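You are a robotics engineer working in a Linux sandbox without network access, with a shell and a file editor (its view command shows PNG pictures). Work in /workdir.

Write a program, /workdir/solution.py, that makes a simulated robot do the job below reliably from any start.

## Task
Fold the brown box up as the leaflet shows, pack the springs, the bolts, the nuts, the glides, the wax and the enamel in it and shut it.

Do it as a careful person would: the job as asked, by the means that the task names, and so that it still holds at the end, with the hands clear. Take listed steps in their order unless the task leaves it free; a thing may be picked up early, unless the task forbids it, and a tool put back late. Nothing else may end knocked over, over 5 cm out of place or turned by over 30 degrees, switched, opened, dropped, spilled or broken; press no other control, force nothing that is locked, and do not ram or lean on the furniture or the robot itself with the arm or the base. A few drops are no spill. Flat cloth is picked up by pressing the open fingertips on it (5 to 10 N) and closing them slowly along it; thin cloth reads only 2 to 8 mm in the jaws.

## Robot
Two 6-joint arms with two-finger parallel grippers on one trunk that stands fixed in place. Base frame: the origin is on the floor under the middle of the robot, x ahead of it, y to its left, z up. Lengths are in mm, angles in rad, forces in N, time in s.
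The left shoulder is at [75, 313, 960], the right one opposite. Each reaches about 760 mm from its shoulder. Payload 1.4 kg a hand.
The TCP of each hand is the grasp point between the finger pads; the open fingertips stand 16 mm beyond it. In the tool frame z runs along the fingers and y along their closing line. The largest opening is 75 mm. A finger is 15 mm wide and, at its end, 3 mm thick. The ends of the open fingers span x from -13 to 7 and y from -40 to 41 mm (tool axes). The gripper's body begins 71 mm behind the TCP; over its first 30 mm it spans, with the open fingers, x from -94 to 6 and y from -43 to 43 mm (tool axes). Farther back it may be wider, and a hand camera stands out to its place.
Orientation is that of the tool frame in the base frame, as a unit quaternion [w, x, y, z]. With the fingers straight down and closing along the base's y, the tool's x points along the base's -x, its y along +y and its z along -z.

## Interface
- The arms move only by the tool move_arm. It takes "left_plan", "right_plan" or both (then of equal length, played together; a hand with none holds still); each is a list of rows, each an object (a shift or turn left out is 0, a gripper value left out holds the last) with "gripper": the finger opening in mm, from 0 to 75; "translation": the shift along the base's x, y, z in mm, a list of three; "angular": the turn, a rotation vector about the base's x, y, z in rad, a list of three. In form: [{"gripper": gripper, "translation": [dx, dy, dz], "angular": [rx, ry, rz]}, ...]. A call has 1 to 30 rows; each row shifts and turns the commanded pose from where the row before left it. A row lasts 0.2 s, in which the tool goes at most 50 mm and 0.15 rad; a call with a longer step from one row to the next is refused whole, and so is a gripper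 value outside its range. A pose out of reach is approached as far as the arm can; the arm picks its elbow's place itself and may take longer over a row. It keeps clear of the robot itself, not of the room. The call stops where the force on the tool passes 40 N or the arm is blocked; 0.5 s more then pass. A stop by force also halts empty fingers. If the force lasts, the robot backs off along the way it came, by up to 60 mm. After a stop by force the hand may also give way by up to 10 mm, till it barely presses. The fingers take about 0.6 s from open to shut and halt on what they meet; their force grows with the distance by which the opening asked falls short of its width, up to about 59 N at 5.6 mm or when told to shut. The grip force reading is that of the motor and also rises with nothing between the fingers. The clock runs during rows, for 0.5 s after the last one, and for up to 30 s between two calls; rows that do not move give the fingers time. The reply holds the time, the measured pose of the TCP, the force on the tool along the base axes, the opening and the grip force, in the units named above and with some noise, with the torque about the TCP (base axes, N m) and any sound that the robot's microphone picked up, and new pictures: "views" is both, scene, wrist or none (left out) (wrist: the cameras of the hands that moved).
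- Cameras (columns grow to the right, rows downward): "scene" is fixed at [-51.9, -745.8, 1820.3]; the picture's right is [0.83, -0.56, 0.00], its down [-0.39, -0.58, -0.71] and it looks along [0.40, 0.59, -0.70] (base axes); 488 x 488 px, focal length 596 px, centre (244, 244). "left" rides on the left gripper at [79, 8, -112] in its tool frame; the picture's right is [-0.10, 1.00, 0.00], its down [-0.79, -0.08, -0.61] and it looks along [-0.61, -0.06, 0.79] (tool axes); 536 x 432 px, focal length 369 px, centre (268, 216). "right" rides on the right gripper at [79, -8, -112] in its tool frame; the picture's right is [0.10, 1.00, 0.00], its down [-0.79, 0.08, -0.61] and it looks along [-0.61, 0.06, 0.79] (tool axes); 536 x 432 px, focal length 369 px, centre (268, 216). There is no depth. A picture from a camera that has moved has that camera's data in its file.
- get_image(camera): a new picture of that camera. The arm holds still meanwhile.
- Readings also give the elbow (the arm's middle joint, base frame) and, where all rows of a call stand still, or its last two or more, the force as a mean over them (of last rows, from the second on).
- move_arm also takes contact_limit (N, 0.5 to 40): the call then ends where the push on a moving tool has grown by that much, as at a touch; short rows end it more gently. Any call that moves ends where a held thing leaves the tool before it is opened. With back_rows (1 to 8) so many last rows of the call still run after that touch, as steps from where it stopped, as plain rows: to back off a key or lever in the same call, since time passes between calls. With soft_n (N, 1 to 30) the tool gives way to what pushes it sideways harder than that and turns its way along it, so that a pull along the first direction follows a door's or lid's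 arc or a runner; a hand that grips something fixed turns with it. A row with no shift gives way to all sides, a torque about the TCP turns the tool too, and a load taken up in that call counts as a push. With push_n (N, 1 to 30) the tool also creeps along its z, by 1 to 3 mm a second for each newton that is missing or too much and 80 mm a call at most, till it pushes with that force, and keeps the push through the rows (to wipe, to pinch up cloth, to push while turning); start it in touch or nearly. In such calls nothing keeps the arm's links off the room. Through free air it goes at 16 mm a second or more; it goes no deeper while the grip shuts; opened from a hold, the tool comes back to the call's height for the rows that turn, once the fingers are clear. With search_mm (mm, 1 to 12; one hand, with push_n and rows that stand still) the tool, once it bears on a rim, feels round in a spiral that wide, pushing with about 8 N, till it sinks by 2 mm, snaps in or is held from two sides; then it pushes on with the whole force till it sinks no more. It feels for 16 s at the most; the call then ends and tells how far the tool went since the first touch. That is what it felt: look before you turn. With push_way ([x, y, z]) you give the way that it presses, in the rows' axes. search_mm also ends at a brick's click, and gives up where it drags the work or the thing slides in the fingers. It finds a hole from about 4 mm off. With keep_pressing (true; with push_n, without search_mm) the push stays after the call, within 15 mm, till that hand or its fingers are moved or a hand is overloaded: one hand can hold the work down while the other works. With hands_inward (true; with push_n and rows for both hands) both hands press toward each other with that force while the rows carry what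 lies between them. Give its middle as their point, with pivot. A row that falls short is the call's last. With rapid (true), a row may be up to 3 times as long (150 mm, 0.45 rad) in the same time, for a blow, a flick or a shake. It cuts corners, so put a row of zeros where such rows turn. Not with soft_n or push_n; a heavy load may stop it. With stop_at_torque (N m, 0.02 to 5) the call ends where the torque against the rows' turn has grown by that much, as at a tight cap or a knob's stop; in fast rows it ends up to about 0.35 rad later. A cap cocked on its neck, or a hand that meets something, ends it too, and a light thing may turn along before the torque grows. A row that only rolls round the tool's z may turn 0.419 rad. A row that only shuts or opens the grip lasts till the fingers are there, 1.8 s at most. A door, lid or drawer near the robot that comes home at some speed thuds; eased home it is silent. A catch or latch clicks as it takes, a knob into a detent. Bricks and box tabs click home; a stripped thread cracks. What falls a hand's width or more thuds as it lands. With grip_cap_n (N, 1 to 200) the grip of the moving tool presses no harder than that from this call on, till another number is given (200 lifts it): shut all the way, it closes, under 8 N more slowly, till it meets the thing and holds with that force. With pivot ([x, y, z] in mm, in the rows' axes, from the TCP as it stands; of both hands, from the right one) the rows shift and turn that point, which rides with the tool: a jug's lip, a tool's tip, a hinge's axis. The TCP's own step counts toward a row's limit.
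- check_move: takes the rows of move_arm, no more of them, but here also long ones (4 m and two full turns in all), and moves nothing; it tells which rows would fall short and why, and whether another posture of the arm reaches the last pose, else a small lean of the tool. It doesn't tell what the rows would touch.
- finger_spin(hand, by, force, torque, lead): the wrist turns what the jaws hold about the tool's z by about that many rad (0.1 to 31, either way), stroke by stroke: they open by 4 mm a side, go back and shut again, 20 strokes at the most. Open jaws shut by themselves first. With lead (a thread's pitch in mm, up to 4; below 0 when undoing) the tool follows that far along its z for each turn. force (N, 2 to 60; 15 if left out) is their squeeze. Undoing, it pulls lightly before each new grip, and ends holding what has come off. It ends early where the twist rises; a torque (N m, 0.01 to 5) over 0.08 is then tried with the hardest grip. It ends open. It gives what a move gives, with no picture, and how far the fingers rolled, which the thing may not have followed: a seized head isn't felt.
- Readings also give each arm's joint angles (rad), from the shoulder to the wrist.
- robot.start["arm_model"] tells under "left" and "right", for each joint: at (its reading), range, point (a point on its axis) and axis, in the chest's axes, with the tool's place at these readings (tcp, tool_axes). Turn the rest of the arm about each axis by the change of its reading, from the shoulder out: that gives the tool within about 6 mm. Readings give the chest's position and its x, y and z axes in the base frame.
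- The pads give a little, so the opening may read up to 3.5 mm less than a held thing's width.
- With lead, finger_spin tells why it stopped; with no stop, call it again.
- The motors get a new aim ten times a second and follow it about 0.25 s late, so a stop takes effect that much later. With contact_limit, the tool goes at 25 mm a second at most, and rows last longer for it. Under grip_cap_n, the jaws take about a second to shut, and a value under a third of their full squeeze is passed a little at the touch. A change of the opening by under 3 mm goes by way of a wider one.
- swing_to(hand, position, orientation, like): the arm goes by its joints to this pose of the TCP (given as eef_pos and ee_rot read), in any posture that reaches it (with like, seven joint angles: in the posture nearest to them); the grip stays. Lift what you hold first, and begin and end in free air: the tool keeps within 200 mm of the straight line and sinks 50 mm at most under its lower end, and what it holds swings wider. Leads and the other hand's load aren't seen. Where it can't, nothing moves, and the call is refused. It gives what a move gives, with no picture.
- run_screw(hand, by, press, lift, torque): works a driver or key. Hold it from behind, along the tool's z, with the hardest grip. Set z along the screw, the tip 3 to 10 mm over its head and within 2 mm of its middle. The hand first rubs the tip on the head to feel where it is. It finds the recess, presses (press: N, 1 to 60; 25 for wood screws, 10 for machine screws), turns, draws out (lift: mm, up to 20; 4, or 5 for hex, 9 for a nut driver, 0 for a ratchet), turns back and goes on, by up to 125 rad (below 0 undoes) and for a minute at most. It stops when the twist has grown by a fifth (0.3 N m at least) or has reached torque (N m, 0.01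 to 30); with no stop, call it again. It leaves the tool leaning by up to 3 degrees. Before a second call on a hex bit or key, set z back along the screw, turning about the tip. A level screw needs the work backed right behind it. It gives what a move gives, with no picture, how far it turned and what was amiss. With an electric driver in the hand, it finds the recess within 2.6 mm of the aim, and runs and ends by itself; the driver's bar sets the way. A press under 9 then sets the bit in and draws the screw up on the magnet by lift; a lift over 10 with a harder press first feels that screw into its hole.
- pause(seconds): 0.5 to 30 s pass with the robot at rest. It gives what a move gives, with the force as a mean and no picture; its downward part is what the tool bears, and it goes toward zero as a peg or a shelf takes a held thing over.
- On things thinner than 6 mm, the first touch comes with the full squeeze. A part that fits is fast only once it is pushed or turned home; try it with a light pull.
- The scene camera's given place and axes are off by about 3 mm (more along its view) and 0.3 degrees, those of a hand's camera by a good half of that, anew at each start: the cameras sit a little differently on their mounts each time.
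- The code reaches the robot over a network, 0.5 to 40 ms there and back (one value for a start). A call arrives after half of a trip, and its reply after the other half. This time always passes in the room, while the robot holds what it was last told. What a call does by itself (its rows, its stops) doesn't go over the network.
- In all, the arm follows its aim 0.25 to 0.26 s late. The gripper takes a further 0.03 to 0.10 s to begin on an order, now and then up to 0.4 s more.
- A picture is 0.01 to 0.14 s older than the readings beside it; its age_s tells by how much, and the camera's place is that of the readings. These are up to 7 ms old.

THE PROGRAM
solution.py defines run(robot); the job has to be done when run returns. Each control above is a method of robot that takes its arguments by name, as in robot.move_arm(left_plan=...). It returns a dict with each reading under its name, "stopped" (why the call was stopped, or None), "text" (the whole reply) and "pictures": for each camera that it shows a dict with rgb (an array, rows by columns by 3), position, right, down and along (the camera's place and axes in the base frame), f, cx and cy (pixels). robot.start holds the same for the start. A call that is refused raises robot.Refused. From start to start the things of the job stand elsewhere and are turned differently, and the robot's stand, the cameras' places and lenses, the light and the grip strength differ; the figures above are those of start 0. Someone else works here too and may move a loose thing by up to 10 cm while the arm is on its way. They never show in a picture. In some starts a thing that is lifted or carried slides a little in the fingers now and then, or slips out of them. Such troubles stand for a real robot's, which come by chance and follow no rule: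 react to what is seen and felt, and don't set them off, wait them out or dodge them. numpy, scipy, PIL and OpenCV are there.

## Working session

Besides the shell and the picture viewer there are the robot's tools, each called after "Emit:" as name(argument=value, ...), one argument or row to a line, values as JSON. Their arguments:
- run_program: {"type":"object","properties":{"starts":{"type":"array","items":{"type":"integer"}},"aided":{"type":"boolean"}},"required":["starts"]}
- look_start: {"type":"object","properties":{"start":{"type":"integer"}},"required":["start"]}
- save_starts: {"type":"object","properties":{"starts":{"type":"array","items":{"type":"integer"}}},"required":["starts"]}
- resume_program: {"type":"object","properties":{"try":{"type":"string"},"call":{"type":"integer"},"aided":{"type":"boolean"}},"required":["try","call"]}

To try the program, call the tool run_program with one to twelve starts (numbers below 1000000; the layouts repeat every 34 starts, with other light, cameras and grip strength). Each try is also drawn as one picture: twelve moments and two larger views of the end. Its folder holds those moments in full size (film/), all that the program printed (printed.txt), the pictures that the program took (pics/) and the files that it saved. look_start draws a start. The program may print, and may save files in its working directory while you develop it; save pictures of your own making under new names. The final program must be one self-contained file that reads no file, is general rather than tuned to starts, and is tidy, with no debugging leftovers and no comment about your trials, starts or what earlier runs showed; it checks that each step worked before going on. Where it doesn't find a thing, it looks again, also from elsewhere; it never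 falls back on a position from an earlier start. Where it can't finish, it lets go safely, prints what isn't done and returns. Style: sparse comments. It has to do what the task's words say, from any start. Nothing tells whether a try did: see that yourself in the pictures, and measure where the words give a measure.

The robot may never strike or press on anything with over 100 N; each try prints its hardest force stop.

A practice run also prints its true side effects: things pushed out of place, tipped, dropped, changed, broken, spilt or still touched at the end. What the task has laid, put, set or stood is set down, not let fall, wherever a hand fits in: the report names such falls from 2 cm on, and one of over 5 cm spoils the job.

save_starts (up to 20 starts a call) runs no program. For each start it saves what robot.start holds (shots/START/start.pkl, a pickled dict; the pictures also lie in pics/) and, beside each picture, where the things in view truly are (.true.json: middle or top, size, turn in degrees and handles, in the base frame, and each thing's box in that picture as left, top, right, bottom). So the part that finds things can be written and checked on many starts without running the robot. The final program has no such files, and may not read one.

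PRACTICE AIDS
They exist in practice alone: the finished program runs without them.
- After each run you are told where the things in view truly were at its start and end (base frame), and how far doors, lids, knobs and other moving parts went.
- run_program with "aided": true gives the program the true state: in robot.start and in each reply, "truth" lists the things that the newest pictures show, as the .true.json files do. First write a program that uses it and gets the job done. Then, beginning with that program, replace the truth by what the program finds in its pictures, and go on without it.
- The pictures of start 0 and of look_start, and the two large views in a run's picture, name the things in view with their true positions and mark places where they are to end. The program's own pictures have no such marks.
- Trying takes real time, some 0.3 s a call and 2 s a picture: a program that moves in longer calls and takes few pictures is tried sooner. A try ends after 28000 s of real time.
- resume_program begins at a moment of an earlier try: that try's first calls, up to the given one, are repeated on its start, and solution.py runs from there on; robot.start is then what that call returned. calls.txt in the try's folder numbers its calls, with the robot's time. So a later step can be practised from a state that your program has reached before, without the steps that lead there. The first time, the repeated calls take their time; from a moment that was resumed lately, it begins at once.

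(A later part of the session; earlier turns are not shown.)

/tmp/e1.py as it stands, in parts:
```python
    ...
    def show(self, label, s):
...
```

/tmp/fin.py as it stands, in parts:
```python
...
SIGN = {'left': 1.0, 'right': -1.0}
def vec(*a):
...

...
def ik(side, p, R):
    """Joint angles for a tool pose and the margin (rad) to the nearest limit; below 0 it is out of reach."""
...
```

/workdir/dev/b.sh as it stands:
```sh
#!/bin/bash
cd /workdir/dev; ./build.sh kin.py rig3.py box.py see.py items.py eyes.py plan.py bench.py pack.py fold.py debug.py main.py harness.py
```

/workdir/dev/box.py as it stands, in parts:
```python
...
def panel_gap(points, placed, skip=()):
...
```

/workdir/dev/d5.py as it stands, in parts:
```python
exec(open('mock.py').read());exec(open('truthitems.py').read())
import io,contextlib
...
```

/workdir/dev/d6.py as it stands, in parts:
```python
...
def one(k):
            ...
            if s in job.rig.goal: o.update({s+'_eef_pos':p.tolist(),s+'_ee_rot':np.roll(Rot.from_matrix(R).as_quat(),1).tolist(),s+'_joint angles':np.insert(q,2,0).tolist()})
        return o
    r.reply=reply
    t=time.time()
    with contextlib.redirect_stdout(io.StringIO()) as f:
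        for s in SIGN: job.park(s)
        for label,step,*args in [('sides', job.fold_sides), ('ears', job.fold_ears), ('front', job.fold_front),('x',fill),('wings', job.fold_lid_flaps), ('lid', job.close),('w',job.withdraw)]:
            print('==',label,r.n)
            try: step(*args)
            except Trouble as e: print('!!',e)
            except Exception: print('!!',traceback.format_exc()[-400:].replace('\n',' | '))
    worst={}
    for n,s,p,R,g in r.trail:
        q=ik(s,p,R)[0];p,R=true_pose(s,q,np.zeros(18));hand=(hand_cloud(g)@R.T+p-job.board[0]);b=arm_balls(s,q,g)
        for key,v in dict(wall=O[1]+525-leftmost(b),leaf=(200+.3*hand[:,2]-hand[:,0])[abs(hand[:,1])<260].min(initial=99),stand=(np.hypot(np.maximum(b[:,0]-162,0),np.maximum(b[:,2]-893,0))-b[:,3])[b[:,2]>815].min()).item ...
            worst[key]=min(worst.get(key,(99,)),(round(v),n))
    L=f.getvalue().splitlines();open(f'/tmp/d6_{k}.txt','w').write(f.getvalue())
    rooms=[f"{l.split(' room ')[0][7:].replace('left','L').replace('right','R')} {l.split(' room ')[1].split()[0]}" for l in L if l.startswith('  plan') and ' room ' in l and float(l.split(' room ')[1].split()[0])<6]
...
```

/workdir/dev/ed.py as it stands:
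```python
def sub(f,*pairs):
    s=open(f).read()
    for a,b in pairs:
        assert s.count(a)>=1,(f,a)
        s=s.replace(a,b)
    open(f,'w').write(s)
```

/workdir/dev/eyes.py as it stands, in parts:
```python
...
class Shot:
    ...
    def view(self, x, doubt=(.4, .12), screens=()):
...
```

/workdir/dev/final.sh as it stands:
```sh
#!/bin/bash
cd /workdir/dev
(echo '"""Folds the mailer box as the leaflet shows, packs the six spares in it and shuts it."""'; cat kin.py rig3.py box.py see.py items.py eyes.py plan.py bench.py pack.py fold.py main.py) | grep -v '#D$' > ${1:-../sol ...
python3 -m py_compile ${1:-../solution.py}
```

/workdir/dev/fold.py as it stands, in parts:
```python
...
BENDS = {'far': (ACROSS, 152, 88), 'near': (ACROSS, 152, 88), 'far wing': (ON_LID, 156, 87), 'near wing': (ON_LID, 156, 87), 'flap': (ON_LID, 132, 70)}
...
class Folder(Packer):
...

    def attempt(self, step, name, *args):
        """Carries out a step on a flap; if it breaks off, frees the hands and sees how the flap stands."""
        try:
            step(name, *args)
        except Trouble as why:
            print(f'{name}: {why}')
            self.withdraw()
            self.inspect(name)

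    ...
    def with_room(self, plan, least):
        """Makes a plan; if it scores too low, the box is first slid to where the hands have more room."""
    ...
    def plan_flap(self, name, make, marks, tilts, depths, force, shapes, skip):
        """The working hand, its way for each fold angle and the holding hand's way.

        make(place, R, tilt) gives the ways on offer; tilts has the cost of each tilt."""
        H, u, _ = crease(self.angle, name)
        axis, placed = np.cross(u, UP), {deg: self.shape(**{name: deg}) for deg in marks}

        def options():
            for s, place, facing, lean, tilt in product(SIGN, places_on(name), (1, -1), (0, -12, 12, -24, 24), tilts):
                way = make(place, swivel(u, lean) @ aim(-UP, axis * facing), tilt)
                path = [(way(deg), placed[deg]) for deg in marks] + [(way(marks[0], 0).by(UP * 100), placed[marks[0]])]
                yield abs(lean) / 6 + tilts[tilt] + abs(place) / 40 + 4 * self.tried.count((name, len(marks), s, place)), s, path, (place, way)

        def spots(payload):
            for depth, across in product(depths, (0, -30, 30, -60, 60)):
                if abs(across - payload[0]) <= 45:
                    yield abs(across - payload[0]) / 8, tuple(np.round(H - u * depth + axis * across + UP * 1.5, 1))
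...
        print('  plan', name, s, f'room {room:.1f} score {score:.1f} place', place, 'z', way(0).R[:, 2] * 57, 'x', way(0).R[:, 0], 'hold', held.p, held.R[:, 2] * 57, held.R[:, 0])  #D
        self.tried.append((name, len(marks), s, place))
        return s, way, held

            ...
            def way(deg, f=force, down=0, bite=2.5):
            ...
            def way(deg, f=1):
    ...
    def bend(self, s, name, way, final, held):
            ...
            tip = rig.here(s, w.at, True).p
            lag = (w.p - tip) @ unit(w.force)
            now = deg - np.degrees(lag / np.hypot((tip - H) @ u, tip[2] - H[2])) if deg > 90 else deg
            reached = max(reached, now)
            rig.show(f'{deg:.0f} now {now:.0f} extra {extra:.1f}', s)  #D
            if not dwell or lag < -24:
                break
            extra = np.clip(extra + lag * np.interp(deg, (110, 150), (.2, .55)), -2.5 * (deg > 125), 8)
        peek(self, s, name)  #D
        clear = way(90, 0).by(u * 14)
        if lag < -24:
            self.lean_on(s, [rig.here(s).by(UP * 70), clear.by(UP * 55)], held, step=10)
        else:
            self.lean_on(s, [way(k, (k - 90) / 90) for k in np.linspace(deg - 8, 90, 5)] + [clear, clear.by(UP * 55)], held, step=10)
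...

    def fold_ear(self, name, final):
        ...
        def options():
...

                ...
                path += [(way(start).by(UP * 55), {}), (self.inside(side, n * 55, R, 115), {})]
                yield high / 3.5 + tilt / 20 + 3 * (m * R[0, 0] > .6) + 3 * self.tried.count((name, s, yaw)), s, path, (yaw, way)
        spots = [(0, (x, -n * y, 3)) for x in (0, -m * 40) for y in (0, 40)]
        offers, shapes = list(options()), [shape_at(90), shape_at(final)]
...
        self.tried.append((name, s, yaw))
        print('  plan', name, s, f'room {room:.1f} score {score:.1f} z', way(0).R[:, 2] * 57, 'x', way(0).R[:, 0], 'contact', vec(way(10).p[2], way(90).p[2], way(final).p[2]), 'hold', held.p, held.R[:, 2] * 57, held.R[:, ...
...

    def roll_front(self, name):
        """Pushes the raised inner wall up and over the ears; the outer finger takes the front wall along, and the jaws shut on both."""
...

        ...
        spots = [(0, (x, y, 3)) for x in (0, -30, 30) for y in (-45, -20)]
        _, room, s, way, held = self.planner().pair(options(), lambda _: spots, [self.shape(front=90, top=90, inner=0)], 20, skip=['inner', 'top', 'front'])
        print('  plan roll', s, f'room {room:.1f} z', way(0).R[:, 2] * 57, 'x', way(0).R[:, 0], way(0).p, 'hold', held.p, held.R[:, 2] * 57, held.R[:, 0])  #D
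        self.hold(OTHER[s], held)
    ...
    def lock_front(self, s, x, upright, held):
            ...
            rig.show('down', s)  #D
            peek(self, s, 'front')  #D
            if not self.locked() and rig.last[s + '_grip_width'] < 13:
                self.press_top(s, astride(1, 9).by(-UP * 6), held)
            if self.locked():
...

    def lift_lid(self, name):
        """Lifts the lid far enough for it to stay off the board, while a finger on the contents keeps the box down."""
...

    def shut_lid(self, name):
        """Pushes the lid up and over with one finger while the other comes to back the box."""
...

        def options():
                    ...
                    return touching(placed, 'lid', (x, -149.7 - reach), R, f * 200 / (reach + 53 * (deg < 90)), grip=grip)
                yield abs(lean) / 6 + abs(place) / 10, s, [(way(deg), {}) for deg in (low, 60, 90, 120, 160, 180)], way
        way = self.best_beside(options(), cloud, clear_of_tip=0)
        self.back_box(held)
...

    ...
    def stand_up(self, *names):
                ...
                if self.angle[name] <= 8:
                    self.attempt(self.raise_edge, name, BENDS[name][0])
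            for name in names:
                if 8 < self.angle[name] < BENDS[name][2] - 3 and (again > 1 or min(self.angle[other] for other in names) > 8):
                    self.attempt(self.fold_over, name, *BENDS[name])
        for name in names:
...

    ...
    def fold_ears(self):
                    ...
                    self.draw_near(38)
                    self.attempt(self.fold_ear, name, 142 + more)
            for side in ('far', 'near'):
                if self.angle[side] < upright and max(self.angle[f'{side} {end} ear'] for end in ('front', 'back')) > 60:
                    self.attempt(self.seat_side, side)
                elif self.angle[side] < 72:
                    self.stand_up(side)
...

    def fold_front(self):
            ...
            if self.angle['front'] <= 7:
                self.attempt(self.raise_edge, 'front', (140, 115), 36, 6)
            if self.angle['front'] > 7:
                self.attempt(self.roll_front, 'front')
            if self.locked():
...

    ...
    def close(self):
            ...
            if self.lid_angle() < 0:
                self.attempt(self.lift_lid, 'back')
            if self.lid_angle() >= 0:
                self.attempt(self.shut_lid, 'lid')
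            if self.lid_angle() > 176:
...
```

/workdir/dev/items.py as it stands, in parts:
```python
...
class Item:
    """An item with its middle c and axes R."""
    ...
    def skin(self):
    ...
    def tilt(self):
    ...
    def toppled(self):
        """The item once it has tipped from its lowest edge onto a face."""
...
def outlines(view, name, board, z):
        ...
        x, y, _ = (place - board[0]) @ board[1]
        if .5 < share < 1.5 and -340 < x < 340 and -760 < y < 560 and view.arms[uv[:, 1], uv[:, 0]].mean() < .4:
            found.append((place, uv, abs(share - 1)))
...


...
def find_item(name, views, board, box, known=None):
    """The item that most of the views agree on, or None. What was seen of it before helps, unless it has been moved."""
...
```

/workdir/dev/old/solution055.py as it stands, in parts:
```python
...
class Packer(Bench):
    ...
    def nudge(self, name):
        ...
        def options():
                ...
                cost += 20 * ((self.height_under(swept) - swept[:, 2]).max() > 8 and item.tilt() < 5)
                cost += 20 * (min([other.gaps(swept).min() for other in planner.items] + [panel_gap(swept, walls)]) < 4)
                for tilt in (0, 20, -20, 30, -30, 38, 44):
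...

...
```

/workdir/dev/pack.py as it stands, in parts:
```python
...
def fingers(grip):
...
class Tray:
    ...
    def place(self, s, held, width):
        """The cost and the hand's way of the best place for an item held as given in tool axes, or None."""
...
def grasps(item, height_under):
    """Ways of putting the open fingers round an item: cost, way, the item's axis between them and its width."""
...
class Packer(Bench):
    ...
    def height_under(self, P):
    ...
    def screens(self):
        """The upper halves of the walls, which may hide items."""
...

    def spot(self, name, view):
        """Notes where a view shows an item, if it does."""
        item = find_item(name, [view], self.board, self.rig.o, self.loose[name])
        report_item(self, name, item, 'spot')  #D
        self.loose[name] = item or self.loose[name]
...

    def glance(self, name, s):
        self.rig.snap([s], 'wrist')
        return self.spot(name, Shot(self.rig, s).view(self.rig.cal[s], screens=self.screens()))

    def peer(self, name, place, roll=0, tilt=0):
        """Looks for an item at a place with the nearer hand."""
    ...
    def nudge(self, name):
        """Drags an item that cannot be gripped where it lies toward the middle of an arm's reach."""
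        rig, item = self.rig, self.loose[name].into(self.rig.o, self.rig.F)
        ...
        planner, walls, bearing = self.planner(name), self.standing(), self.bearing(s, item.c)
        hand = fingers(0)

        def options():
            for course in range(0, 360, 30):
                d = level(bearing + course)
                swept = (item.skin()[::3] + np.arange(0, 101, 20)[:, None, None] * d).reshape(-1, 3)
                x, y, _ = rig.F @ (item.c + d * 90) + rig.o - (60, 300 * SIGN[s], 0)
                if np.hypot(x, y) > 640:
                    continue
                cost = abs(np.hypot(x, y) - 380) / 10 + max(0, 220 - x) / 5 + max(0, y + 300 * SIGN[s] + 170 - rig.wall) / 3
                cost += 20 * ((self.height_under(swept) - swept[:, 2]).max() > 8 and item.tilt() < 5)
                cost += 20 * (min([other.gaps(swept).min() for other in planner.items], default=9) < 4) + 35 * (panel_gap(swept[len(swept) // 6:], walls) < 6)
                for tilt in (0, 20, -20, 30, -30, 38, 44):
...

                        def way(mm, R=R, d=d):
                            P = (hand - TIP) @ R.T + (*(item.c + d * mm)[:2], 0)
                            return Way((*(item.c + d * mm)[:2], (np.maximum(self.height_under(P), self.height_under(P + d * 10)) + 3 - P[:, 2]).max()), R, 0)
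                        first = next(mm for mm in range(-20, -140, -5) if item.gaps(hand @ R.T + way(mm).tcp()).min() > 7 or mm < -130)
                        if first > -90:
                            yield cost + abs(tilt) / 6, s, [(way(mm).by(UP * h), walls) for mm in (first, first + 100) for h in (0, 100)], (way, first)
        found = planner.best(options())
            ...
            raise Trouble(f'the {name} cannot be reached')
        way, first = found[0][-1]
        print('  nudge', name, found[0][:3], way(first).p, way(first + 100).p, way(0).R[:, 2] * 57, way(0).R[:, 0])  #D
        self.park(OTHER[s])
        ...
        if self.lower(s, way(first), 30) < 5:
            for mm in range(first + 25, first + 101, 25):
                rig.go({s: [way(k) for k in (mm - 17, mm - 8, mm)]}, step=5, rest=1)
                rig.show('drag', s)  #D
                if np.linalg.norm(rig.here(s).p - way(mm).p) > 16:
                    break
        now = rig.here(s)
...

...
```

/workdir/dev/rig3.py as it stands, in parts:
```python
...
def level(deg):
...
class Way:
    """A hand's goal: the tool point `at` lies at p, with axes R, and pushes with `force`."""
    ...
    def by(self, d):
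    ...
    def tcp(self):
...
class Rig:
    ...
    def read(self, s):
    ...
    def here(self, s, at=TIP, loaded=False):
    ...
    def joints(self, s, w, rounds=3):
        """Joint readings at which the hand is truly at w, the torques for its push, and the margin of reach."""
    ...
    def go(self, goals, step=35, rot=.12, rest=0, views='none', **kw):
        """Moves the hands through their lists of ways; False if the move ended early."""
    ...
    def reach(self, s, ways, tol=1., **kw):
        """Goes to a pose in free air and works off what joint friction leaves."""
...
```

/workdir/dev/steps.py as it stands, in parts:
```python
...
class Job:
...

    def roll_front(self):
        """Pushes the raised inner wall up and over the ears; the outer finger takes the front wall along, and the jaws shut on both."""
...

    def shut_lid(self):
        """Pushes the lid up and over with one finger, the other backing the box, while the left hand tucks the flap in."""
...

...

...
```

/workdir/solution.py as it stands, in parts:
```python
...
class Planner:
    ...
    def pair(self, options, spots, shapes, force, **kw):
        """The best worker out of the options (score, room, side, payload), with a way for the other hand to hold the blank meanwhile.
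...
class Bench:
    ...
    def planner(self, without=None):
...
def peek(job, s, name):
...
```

```bash
cd /workdir/dev; cat > e10_.py <<'EOF'
from ed import sub
sub('pack.py',
('''"""Drags an item that cannot be gripped where it lies toward the middle of an arm's reach."""''', '''"""Drags an item that cannot be gripped where it lies clear of the board's rim and toward the middle of an arm's reach."""'''),
("        hand = fingers(0)\n", "        hand, top = fingers(0), item.skin()[:, 2].max()\n"),
("""            for course in range(0, 360, 30):
                d = level(bearing + course)
                swept = (item.skin()[::3] + np.arange(0, 101, 20)[:, None, None] * d).reshape(-1, 3)
                x, y, _ = rig.F @ (item.c + d * 90) + rig.o - (60, 300 * SIGN[s], 0)
                if np.hypot(x, y) > 640:
                    continue
""", """            for course, length in product(range(0, 360, 30), (100, 50)):
                d = level(bearing + course)
                swept = (item.skin()[::3] + np.arange(15, length, 10)[:, None, None] * d).reshape(-1, 3)
                end = item.c + d * (length - 10)
                x, y, _ = rig.F @ end + rig.o - (60, 300 * SIGN[s], 0)
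                if np.hypot(x, y) > 640 or (self.height_under(swept) - swept[:, 2]).max() > 8 and item.tilt() < 5:
                    continue
                moved = Item(name, vec(*end[:2], self.height_under(end[None])[0] + item.half[2]), item.toppled().R)
"""),
("""                cost += 20 * ((self.height_under(swept) - swept[:, 2]).max() > 8 and item.tilt() < 5)
""", """                cost += 12 * all(ik(s, rig.F @ w.tcp() + rig.o, rig.F @ w.R)[1] < .08 for _, w, _, _ in grasps(moved, self.height_under))
                cost += 5 * self.tried.count((name, course))
"""),
("panel_gap(swept[len(swept) // 6:], walls)", "panel_gap(swept, walls)"),
("""                            return Way((*(item.c + d * mm)[:2], (np.maximum(self.height_under(P), self.height_under(P + d * 10)) + 3 - P[:, 2]).max()), R, 0)
""", """                            floor = np.max([self.height_under(P + d * k) for k in (-25, 0, 10)], 0)
                            return Way((*(item.c + d * mm)[:2], (floor + np.clip(top - floor - 7, 0, 3) - P[:, 2]).max()), R, 0)
"""),
("for mm in (first, first + 100) for h in (0, 100)], (way, first)", "for mm in (first, first + length) for h in (0, 100)], (way, first, course, length)"),
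("""        way, first = found[0][-1]
        print('  nudge', name, found[0][:3], way(first).p, way(first + 100).p,""", """        way, first, course, length = found[0][-1]
        self.tried.append((name, course))
        print('  nudge', name, vec(*found[0][:3]), way(first).p, way(first + length).p,"""),
("""            for mm in range(first + 25, first + 101, 25):
                rig.go({s: [way(k) for k in (mm - 17, mm - 8, mm)]}, step=5, rest=1)
                rig.show('drag', s)  #D
                if np.linalg.norm(rig.here(s).p - way(mm).p) > 16:
""", """            for mm in range(first + 25, first + length + 1, 25):
                going = rig.go({s: [way(k) for k in (mm - 17, mm - 8, mm)]}, step=5, rest=1)
                rig.show('drag', s)  #D
                if not going or np.linalg.norm(rig.here(s).p - way(mm).p) > 20:
"""),
('''    def spot(self, name, view):
        """Notes where a view shows an item, if it does."""
        item = find_item(name, [view], self.board, self.rig.o, self.loose[name])
''', '''    def spot(self, name, view, radius=2000):
        """Notes where a view shows an item, if it does within a radius of its last place."""
        known = self.loose[name]
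        item = find_item(name, [view], self.board, self.rig.o, known)
        if item and known and np.linalg.norm(item.c - known.c) > radius:
            item = None
'''),
("view(self.rig.cal[s], screens=self.screens()))\n\n    def peer", "view(self.rig.cal[s], screens=self.screens()), 130)\n\n    def peer"))
sub('items.py', ("-340 < x < 340 and -760", "-340 < x < (205 if abs(y) < 230 else 340) and -760"))
sub('fold.py',
("""                yield high / 3.5 + tilt / 20 + 3 * (m * R[0, 0] > .6) + 3 * self.tried.count((name, s, yaw)), s, path, (yaw, way)
""", """                # the finger's wedge has to trail, and its tip to lead, or it rides up on the ear
                riding = 8 * (n * R[1, 0] > .1) + 3 * (m * R[0, 0] > .6) + 4 * (toward == 180 and m > 0)
                yield high / 3.5 + tilt / 20 + riding + 3 * self.tried.count((name, s, yaw)), s, path, (yaw, way)
"""),
("""                yield abs(lean) / 6 + abs(place) / 10, s, [(way(deg), {}) for deg in (low, 60, 90, 120, 160, 180)], way
""", """                cramped = rig.joints(s, way(low, 0).by((0, -45, 40)), 1)[2] < 0
                yield abs(lean) / 6 + abs(place) / 10 + 5 * cramped, s, [(way(deg), {}) for deg in (low, 60, 90, 120, 160, 180)], way
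"""))
EOF
python3 e10_.py && ./b.sh && export OMP_NUM_THREADS=1 OPENBLAS_NUM_THREADS=1 && time python3 d5.py 29 18 24 28 | cut -c1-200 | grep -v slide
```

```text
29 calls 187 t 318 cpu 10 {'wall': (47, 22), 'leaf': (83, 116), 'stand': (44, 127)}
  nudge springs [-0.4 15.  15.4] [ 62.2 345.4   0. ] [ 17.6 368.   -1.9] [  0.   0. -57.] [-0.5  0.9  0. ]
18 calls 192 t 323 cpu 15 {'wall': (51, 47), 'leaf': (36, 10), 'stand': (59, 10)}
  nudge springs [-12.6   8.3  20.8] [300.4 335.9  -5.6] [203.6 310.8   5.4] [ 38.3   9.9 -41. ] [ 0.3 -0.9  0.1]
24 calls 192 t 323 cpu 17 {'wall': (46, 74), 'leaf': (16, 11), 'stand': (23, 175)}
  nudge springs [ 1.8 15.  13.2] [222.4 372.   -4.9] [145.3 308.4   6.1] [ 28.1   4.7 -49.4] [-0.7  0.7 -0.3]
28 calls 187 t 303 cpu 13 {'wall': (53, 0), 'leaf': (-16, 12), 'stand': (65, 53)}
  nudge springs [-6.2  9.6 15.8] [256.1 281.4  -6.2] [174.6 223.5   4.8] [ 28.4   2.7 -49.4] [ 0.2 -1.   0. ]

real	0m29.011s
user	0m53.205s
sys	0m0.390s
```

```bash
cd /workdir/dev; cat > e11_.py <<'EOF'
from ed import sub
sub('pack.py',
("                cost += 5 * self.tried.count((name, course))\n", "                cost += 5 * self.tried.count((name, course)) + 40 * (1 - abs(d @ item.R).max()) * (length < 100)\n"),
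("+ 170 - rig.wall) / 3\n", "+ 170 - rig.wall) / 6\n"),
("for mm in (first, first + length) for h in (0, 100)]", "for mm in (first, first + length / 2, first + length) for h in (0, 100)]"))
EOF
python3 e11_.py && ./b.sh && export OMP_NUM_THREADS=1 OPENBLAS_NUM_THREADS=1 && time python3 d5.py 29 18 24 28 0 2 3 6 9 12 | cut -c1-200 | grep -v slide; time python3 d6.py 17 29 25 32; for k in 17 29 25 32; do echo "# $k"; grep -E 'plan .*ear .* score|make room' /tmp/d6_$k.txt | grep -v 'plan near [lrw]'| sed -E 's/ +/ /g; s/hold.*//' | cut -c1-150; done
```

```text
29 calls 189 t 323 cpu 10 {'wall': (12, 18), 'leaf': (83, 118), 'stand': (44, 129)}
  nudge springs [ 1.1 11.8 10.7] [ 62.2 345.4   0. ] [-27.  390.6  -8. ] [  0.   0. -57.] [-0.5  0.9  0. ]
18 calls 192 t 323 cpu 15 {'wall': (51, 47), 'leaf': (36, 10), 'stand': (59, 10)}
  nudge springs [-12.6   8.3  20.8] [300.4 335.9  -5.6] [203.6 310.8   5.4] [ 38.3   9.9 -41. ] [ 0.3 -0.9  0.1]
24 calls 192 t 323 cpu 16 {'wall': (46, 74), 'leaf': (16, 11), 'stand': (23, 175)}
  nudge springs [ 1.8 15.  13.2] [222.4 372.   -4.9] [145.3 308.4   6.1] [ 28.1   4.7 -49.4] [-0.7  0.7 -0.3]
28 calls 187 t 303 cpu 13 {'wall': (53, 0), 'leaf': (-16, 12), 'stand': (65, 53)}
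  nudge springs [-6.2  9.6 15.8] [256.1 281.4  -6.2] [174.6 223.5   4.8] [ 28.4   2.7 -49.4] [ 0.2 -1.   0. ]
0 calls 175 t 279 cpu 9 {'wall': (69, 60), 'leaf': (84, 17), 'stand': (59, 0)}
2 calls 171 t 285 cpu 10 {'wall': (88, 2), 'leaf': (87, 47), 'stand': (43, 56)}
3 calls 208 t 354 cpu 10 {'wall': (31, 77), 'leaf': (85, 45), 'stand': (46, 12)}
6 calls 173 t 277 cpu 9 {'wall': (52, 57), 'leaf': (84, 102), 'stand': (56, 39)}
9 calls 239 t 396 cpu 11 {'wall': (38, 0), 'leaf': (76, 77), 'stand': (61, 42)}
12 calls 176 t 295 cpu 9 {'wall': (33, 32), 'leaf': (99,), 'stand': (74, 56)}

17 calls 614 t 1621 cpu 74 {'wall': (90, 0), 'leaf': (13, 98), 'stand': (-1, 13)} []
  make room -4.4 5.7 [ 40 -40   0]
  make room -9.8 -1.2 [-20   0   0]
  plan beside (np.float64(15.0), 15, np.float64(0.0))
29 calls 610 t 1643 cpu 56 {'wall': (89, 0), 'leaf': (69, 351), 'stand': (27, 339)} []
  plan slide [-48.8   0.    0. ] 0.0
  plan beside (np.float64(15.0), 15, np.float64(0.0))
25 calls 611 t 1640 cpu 53 {'wall': (30, 0), 'leaf': (19, 307), 'stand': (50, 422)} ['near wing R 4.2']
  REACH left [-56.6  93.   21.6] [24.1 77.6 30.6 93.1 80.3 22.3] -0.09
   MOCK row out of reach left [416.2  94.2 792.8] -0.04
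   MOCK row out of reach left [410.8  94.2 792.9] -0.1
   MOCK row out of reach left [410.8  94.2 792.9] -0.1
   MOCK row out of reach left [410.8  94.2 792.9] -0.1
   MOCK out of reach left [410.8  94.2 792.9] -0.1
  REACH left [60. 93. 57.] [24.1 78.3 31.3 91.7 80.3 22.3] -0.07
  REACH left [60. 93. 57.] [24.1 78.6 31.8 91.3 80.2 22.3] -0.06
   MOCK row out of reach left [411.2  94.  790.5] -0.09
   MOCK row out of reach left [411.5  93.9 788.1] -0.08
   MOCK row out of reach left [411.9  93.7 785.6] -0.07
   MOCK row out of reach left [412.3  93.5 783.2] -0.07
   MOCK row out of reach left [412.7  93.4 780.8] -0.06
   MOCK row out of reach left [412.5  92.9 778. ] -0.05
   MOCK row out of reach left [412.3  92.4 775.1] -0.04
   MOCK row out of reach left [412.1  91.9 772.3] -0.03
   MOCK row out of reach left [411.9  91.4 769.4] -0.03
   MOCK row out of reach left [411.7  90.9 766.6] -0.02
   MOCK row out of reach left [411.5  90.4 763.7] -0.01
   MOCK row out of reach left [411.3  89.9 760.9] -0.0
  REACH left [60. 93. 57.] [24.1 78.3 31.3 91.7 80.3 22.32 calls 618 t 1641 cpu 58 {'wall': (99,), 'leaf': (24, 98), 'stand': (23, 523)} []
  make room -1.5 6.3 [ 20 -40   0]
  make room -12.3 5.4 [-40   0   0]
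  plan beside (np.float64(15.0), 15, np.float64(0.0))

# 17
 plan far front ear left room 9.2 score 4.9 z [ 10.4 -10.4 -55.1] x [-0. -1. 0.2] contact [49.1 29.5 13.8] 
 make room -4.4 5.7 [ 40 -40 0]
 plan near back ear right room 11.6 score 7.1 z [-10.4 10.4 -55.1] x [-0.5 0.8 0.2] contact [40.2 35.5 18.3] 
 plan near front ear left room 13.4 score 9.0 z [-10.4 -10.4 -55.1] x [-0.5 -0.8 0.2] contact [40.2 35.5 18.3] 
 make room -9.8 -1.2 [-20 0 0]
 plan far back ear right room 11.6 score -0.7 z [ 28.5 0. -49.4] x [-0.8 0.5 -0.4] contact [44.5 51.6 19.2] 
# 29
 plan far front ear left room 9.2 score 4.9 z [ 10.4 -10.4 -55.1] x [-0. -1. 0.2] contact [49.1 29.5 13.8] 
 plan near back ear right room 7.2 score 3.7 z [-10.4 10.4 -55.1] x [-0.5 0.8 0.2] contact [40.2 35.5 18.3] 
 plan near front ear left room 15.0 score 9.6 z [ 0. 0. -57.] x [-0.5 -0.9 0. ] contact [41.4 50.6 16.6] 
 plan far back ear right room 12.3 score 6.4 z [ 20.2 20.2 -49.4] x [-0.5 0.8 0.1] contact [47.6 35.9 18.6] 
# 25
 plan far front ear left room 8.2 score 4.1 z [ 20.2 -20.2 -49.4] x [-0.5 -0.8 0.1] contact [46.3 31.3 14.4] 
 plan near back ear right room 15.0 score 10.5 z [ 0. 0. -57.] x [-0.5 0.9 0. ] contact [41.4 50.6 16.6] 
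 plan near front ear left room 15.0 score 9.6 z [ 0. 0. -57.] x [-0.5 -0.9 0. ] contact [41.4 50.6 16.6] 
 plan far back ear right room 11.8 score 5.8 z [ 20.2 20.2 -49.4] x [-0.5 0.8 0.1] contact [47.6 35.9 18.6] 
# 32
 plan far front ear left room 9.2 score 4.0 z [ 10.4 -10.4 -55.1] x [-0. -1. 0.2] contact [49.1 29.5 13.8] 
 make room -1.5 6.3 [ 20 -40 0]
 plan near back ear right room 11.8 score 7.4 z [-10.4 10.4 -55.1] x [-0.5 0.8 0.2] contact [40.2 35.5 18.3] 
 plan near front ear left room 14.9 score 9.5 z [ 0. 0. -57.] x [-0.5 -0.9 0. ] contact [41.4 50.6 16.6] 
 make room -12.3 5.4 [-40 0 0]
 plan far back ear right room 12.3 score 6.4 z [ 20.2 20.2 -49.4] x [-0.5 0.8 0.1] contact [47.6 35.9 18.6] 
real	0m57.188s
user	1m50.866s
sys	0m0.533s

real	2m12.405s
user	3m57.707s
sys	0m0.132s
```

```bash
cd /workdir/dev; cat > e12_.py <<'EOF'
from ed import sub
sub('pack.py',
("product(range(0, 360, 30), (100, 50)):", "product(range(0, 360, 30), (100, 50) if any(grasps(item, self.height_under)) else (50,)):"),
("+ 40 * (1 - abs(d @ item.R).max())", "+ 90 * (1 - abs(d @ item.R).max())"))
EOF
python3 e12_.py && ./b.sh && export OMP_NUM_THREADS=1 OPENBLAS_NUM_THREADS=1 && python3 d5.py 29 18 | cut -c1-200 | grep -v slide; ./final.sh /tmp/final.py; python3 -m pyflakes /tmp/final.py 2>&1 | head; cat > lint.py <<'EOF'
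import ast,sys,re
src=open(sys.argv[1]).read();t=ast.parse(src)
for f in ast.walk(t):
    if isinstance(f,ast.FunctionDef):
        st={n.id for n in ast.walk(f) if isinstance(n,ast.Name) and isinstance(n.ctx,ast.Store)}|{a.arg for a in f.args.args}
        ld={n.id for n in ast.walk(f) if isinstance(n,ast.Name) and isinstance(n.ctx,ast.Load)}
        u=st-ld-{'_','self'}
        if u: print('unused',f.name,f.lineno,u)
    if isinstance(f,(ast.FunctionDef,ast.ClassDef)) and len(re.findall(r'\b%s\b'%f.name,src))<2: print('dead',f.name)
for n in t.body:
    if isinstance(n,ast.Assign):
        for v in ast.walk(n.targets[0]):
            if isinstance(v,ast.Name) and len(re.findall(r'\b%s\b'%v.id,src))<2: print('dead const',v.id)
    if isinstance(n,(ast.Import,ast.ImportFrom)):
        for a in n.names:
            if len(re.findall(r'\b%s\b'%(a.asname or a.name),src))<2: print('dead import',a.name)
EOF
python3 lint.py /tmp/final.py; grep -n 'print(\|#' /tmp/final.py | cut -c1-170; head -30 /tmp/final.py; wc /tmp/final.py
```

```text
29 calls 186 t 313 cpu 9 {'wall': (25, 21), 'leaf': (83, 115), 'stand': (44, 126)}
  nudge springs [-1.4 15.  16.4] [  2.  337.1   0. ] [ -0.7 387.   -8. ] [  0.   0. -57.] [-1.   0.3  0. ]
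18 calls 192 t 323 cpu 14 {'wall': (51, 47), 'leaf': (36, 10), 'stand': (59, 10)}
  nudge springs [-12.6   8.3  20.8] [300.4 335.9  -5.6] [203.6 310.8   5.4] [ 38.3   9.9 -41. ] [ 0.3 -0.9  0.1]

python3.13: No module named pyflakes
dead run
unused plan_flap 1826 {'score', 'room'}
unused fold_ear 1946 {'score', 'room'}
unused roll_front 2020 {'name', 'room'}
unused lift_lid 2150 {'name'}
unused shut_lid 2187 {'name'}
240:                # the robot rounds each row, so only rounded rows add up to a known pose
747:# bearing, least strength and spread of each colour in the plane of log(R/G) and log(G/B)
902:            # a shaded flank may be missing from the outline
934:# joint offsets, shift and turn of the arm's foot, shift and turn of the camera's mount (mm, degrees)
1109:# where each hand's camera looks at the flat blank (x, y), with the hand's roll and tilt
1272:# where each item goes if the hand can get there: x, y and turn in the box
1275:# where each hand can put an item down that is in the blank's way
1677:                print(why)
1690:                print(f'{name}: {why}')
1698:# flap: how far from its crease the blank is held, the angle it is bent to, and the least angle it should then keep
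1772:            print(f'{name}: {why}')
1956:                    # the ear's corner must not come into the gap between the fingers
1963:                # the finger's wedge has to trail, and its tip to lead, or it rides up on the ear
2028:        # front wall, both top creases, tilt, opening, the fingertip's distance from the edge, push along y and z
2032:        # a wall that is already bent over is taken up again with open jaws
2138:            # jaws that leant outward would undo the wing's fold
2411:        print(f'Not done: {", ".join(label for label, _ in steps)} ({why})')
"""Folds the mailer box as the leaflet shows, packs the six spares in it and shuts it."""
import re
from contextlib import suppress
from copy import copy
from functools import lru_cache
from itertools import product

import numpy as np
import cv2
from scipy.ndimage import gaussian_filter1d as smooth
from scipy.optimize import least_squares
from scipy.spatial.distance import cdist
from scipy.spatial.transform import Rotation as Rot

DOWN = np.diag([-1.0, 1.0, -1.0])
LIMITS = np.array([[-2.58, 3.02], [-1.535, 2.059], [0.035, 3.054], [-1.535, 1.535], [0.035, 3.106], [-2.059, 2.059]])
UPPER, FORE, FORE_BEND, WRIST = 264.0, 252.3, 0.2403, 74.0
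TCP_OFF = np.array([44.0, 0.0, 166.4])
SIGN = {'left': 1.0, 'right': -1.0}


def vec(*a):
    return np.array(a, float)


def turn(v):
    return cv2.Rodrigues(np.asarray(v, float))[0]


def log(R):
  2413  17070 126081 /tmp/final.py
```

```bash
cd /workdir/dev; cat > e13_.py <<'EOF'
from ed import sub
sub('fold.py',
("        score, room, s, (place, way), held = self.with_room(lambda: self.planner().pair(options(), spots, [placed[marks[k]] for k in shapes], force, skip=skip), -18)\n",
 "        plan = self.with_room(lambda: self.planner().pair(options(), spots, [placed[marks[k]] for k in shapes], force, skip=skip), -18)\n        s, (place, way), held = plan[2:]\n        score, room = plan[:2]  #D\n"),
("        score, room, s, (yaw, way), held = self.with_room(lambda: self.planner().pair(offers, lambda _: spots, shapes, 18, skip=[name], clear_of_tip=0), 3)\n",
 "        plan = self.with_room(lambda: self.planner().pair(offers, lambda _: spots, shapes, 18, skip=[name], clear_of_tip=0), 3)\n        s, (yaw, way), held = plan[2:]\n        score, room = plan[:2]  #D\n"),
("        _, room, s, way, held = self.planner().pair(", "        *_, s, way, held = self.planner().pair("),
("print('  plan roll', s, f'room {room:.1f} z'", "print('  plan roll', s, f'room {_[1]:.1f} z'"),
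("def attempt(self, step, name, *args):", "def attempt(self, name, step, *args):"),
("            step(name, *args)\n", "            step(*args)\n"),
("def roll_front(self, name):", "def roll_front(self):"),
("held)\n        peek(self, s, name)  #D\n        self.lock_front", "held)\n        peek(self, s, 'front')  #D\n        self.lock_front"),
("def lift_lid(self, name):", "def lift_lid(self):"),
("def shut_lid(self, name):", "def shut_lid(self):"),
("self.attempt(self.raise_edge, name, BENDS", "self.attempt(name, self.raise_edge, name, BENDS"),
("self.attempt(self.fold_over, name,", "self.attempt(name, self.fold_over, name,"),
("self.attempt(self.fold_ear, name,", "self.attempt(name, self.fold_ear, name,"),
("> 60:\n                    self.attempt(self.seat_side, side)", "> 60:\n                    self.attempt(side, self.seat_side, side)"),
("< 86:\n                    self.attempt(self.seat_side, side)", "< 86:\n                    self.attempt(side, self.seat_side, side)"),
("self.attempt(self.raise_edge, 'front',", "self.attempt('front', self.raise_edge, 'front',"),
("self.attempt(self.roll_front, 'front')", "self.attempt('front', self.roll_front)"),
("self.attempt(self.lift_lid, 'back')", "self.attempt('back', self.lift_lid)"),
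("self.attempt(self.shut_lid, 'lid')", "self.attempt('lid', self.shut_lid)"))
EOF
python3 e13_.py && ./b.sh && export OMP_NUM_THREADS=1 OPENBLAS_NUM_THREADS=1 && grep -n 'attempt(' fold.py && python3 d6.py 7 3 && ./final.sh && python3 lint.py ../solution.py && cp ../solution.py old/final062.py; for f in rig3 box eyes plan bench pack fold main see items; do cp $f.py old/${f}062.py; done; grep -nE 'peek|report|\.show|robot\.n|truth' ../solution.py
```

```text
73:    def attempt(self, name, step, *args):
629:                    self.attempt(name, self.raise_edge, name, BENDS[name][0])
632:                    self.attempt(name, self.fold_over, name, *BENDS[name])
706:                    self.attempt(name, self.fold_ear, name, 142 + more)
709:                    self.attempt(side, self.seat_side, side)
720:                    self.attempt(side, self.seat_side, side)
722:                self.attempt('front', self.raise_edge, 'front', (140, 115), 36, 6)
724:                self.attempt('front', self.roll_front)
743:                self.attempt('back', self.lift_lid)
745:                self.attempt('lid', self.shut_lid)
7 calls 616 t 1634 cpu 69 {'wall': (40, 0), 'leaf': (8, 98), 'stand': (-3, 13)} ['near L 3.5']
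  make room -3.7 8.7 [40  0  0]
  make room -10.9 4.5 [-40   0   0]
  plan beside (np.float64(15.0), 15, np.float64(0.0))
3 calls 613 t 1628 cpu 53 {'wall': (48, 0), 'leaf': (87, 356), 'stand': (52, 332)} []
  plan slide [-64.   -1.1   0. ] 0.0
!! carry nuts [-60. 245.   0.]
  plan beside (np.float64(15.0), 15, np.float64(0.0))

dead run
```

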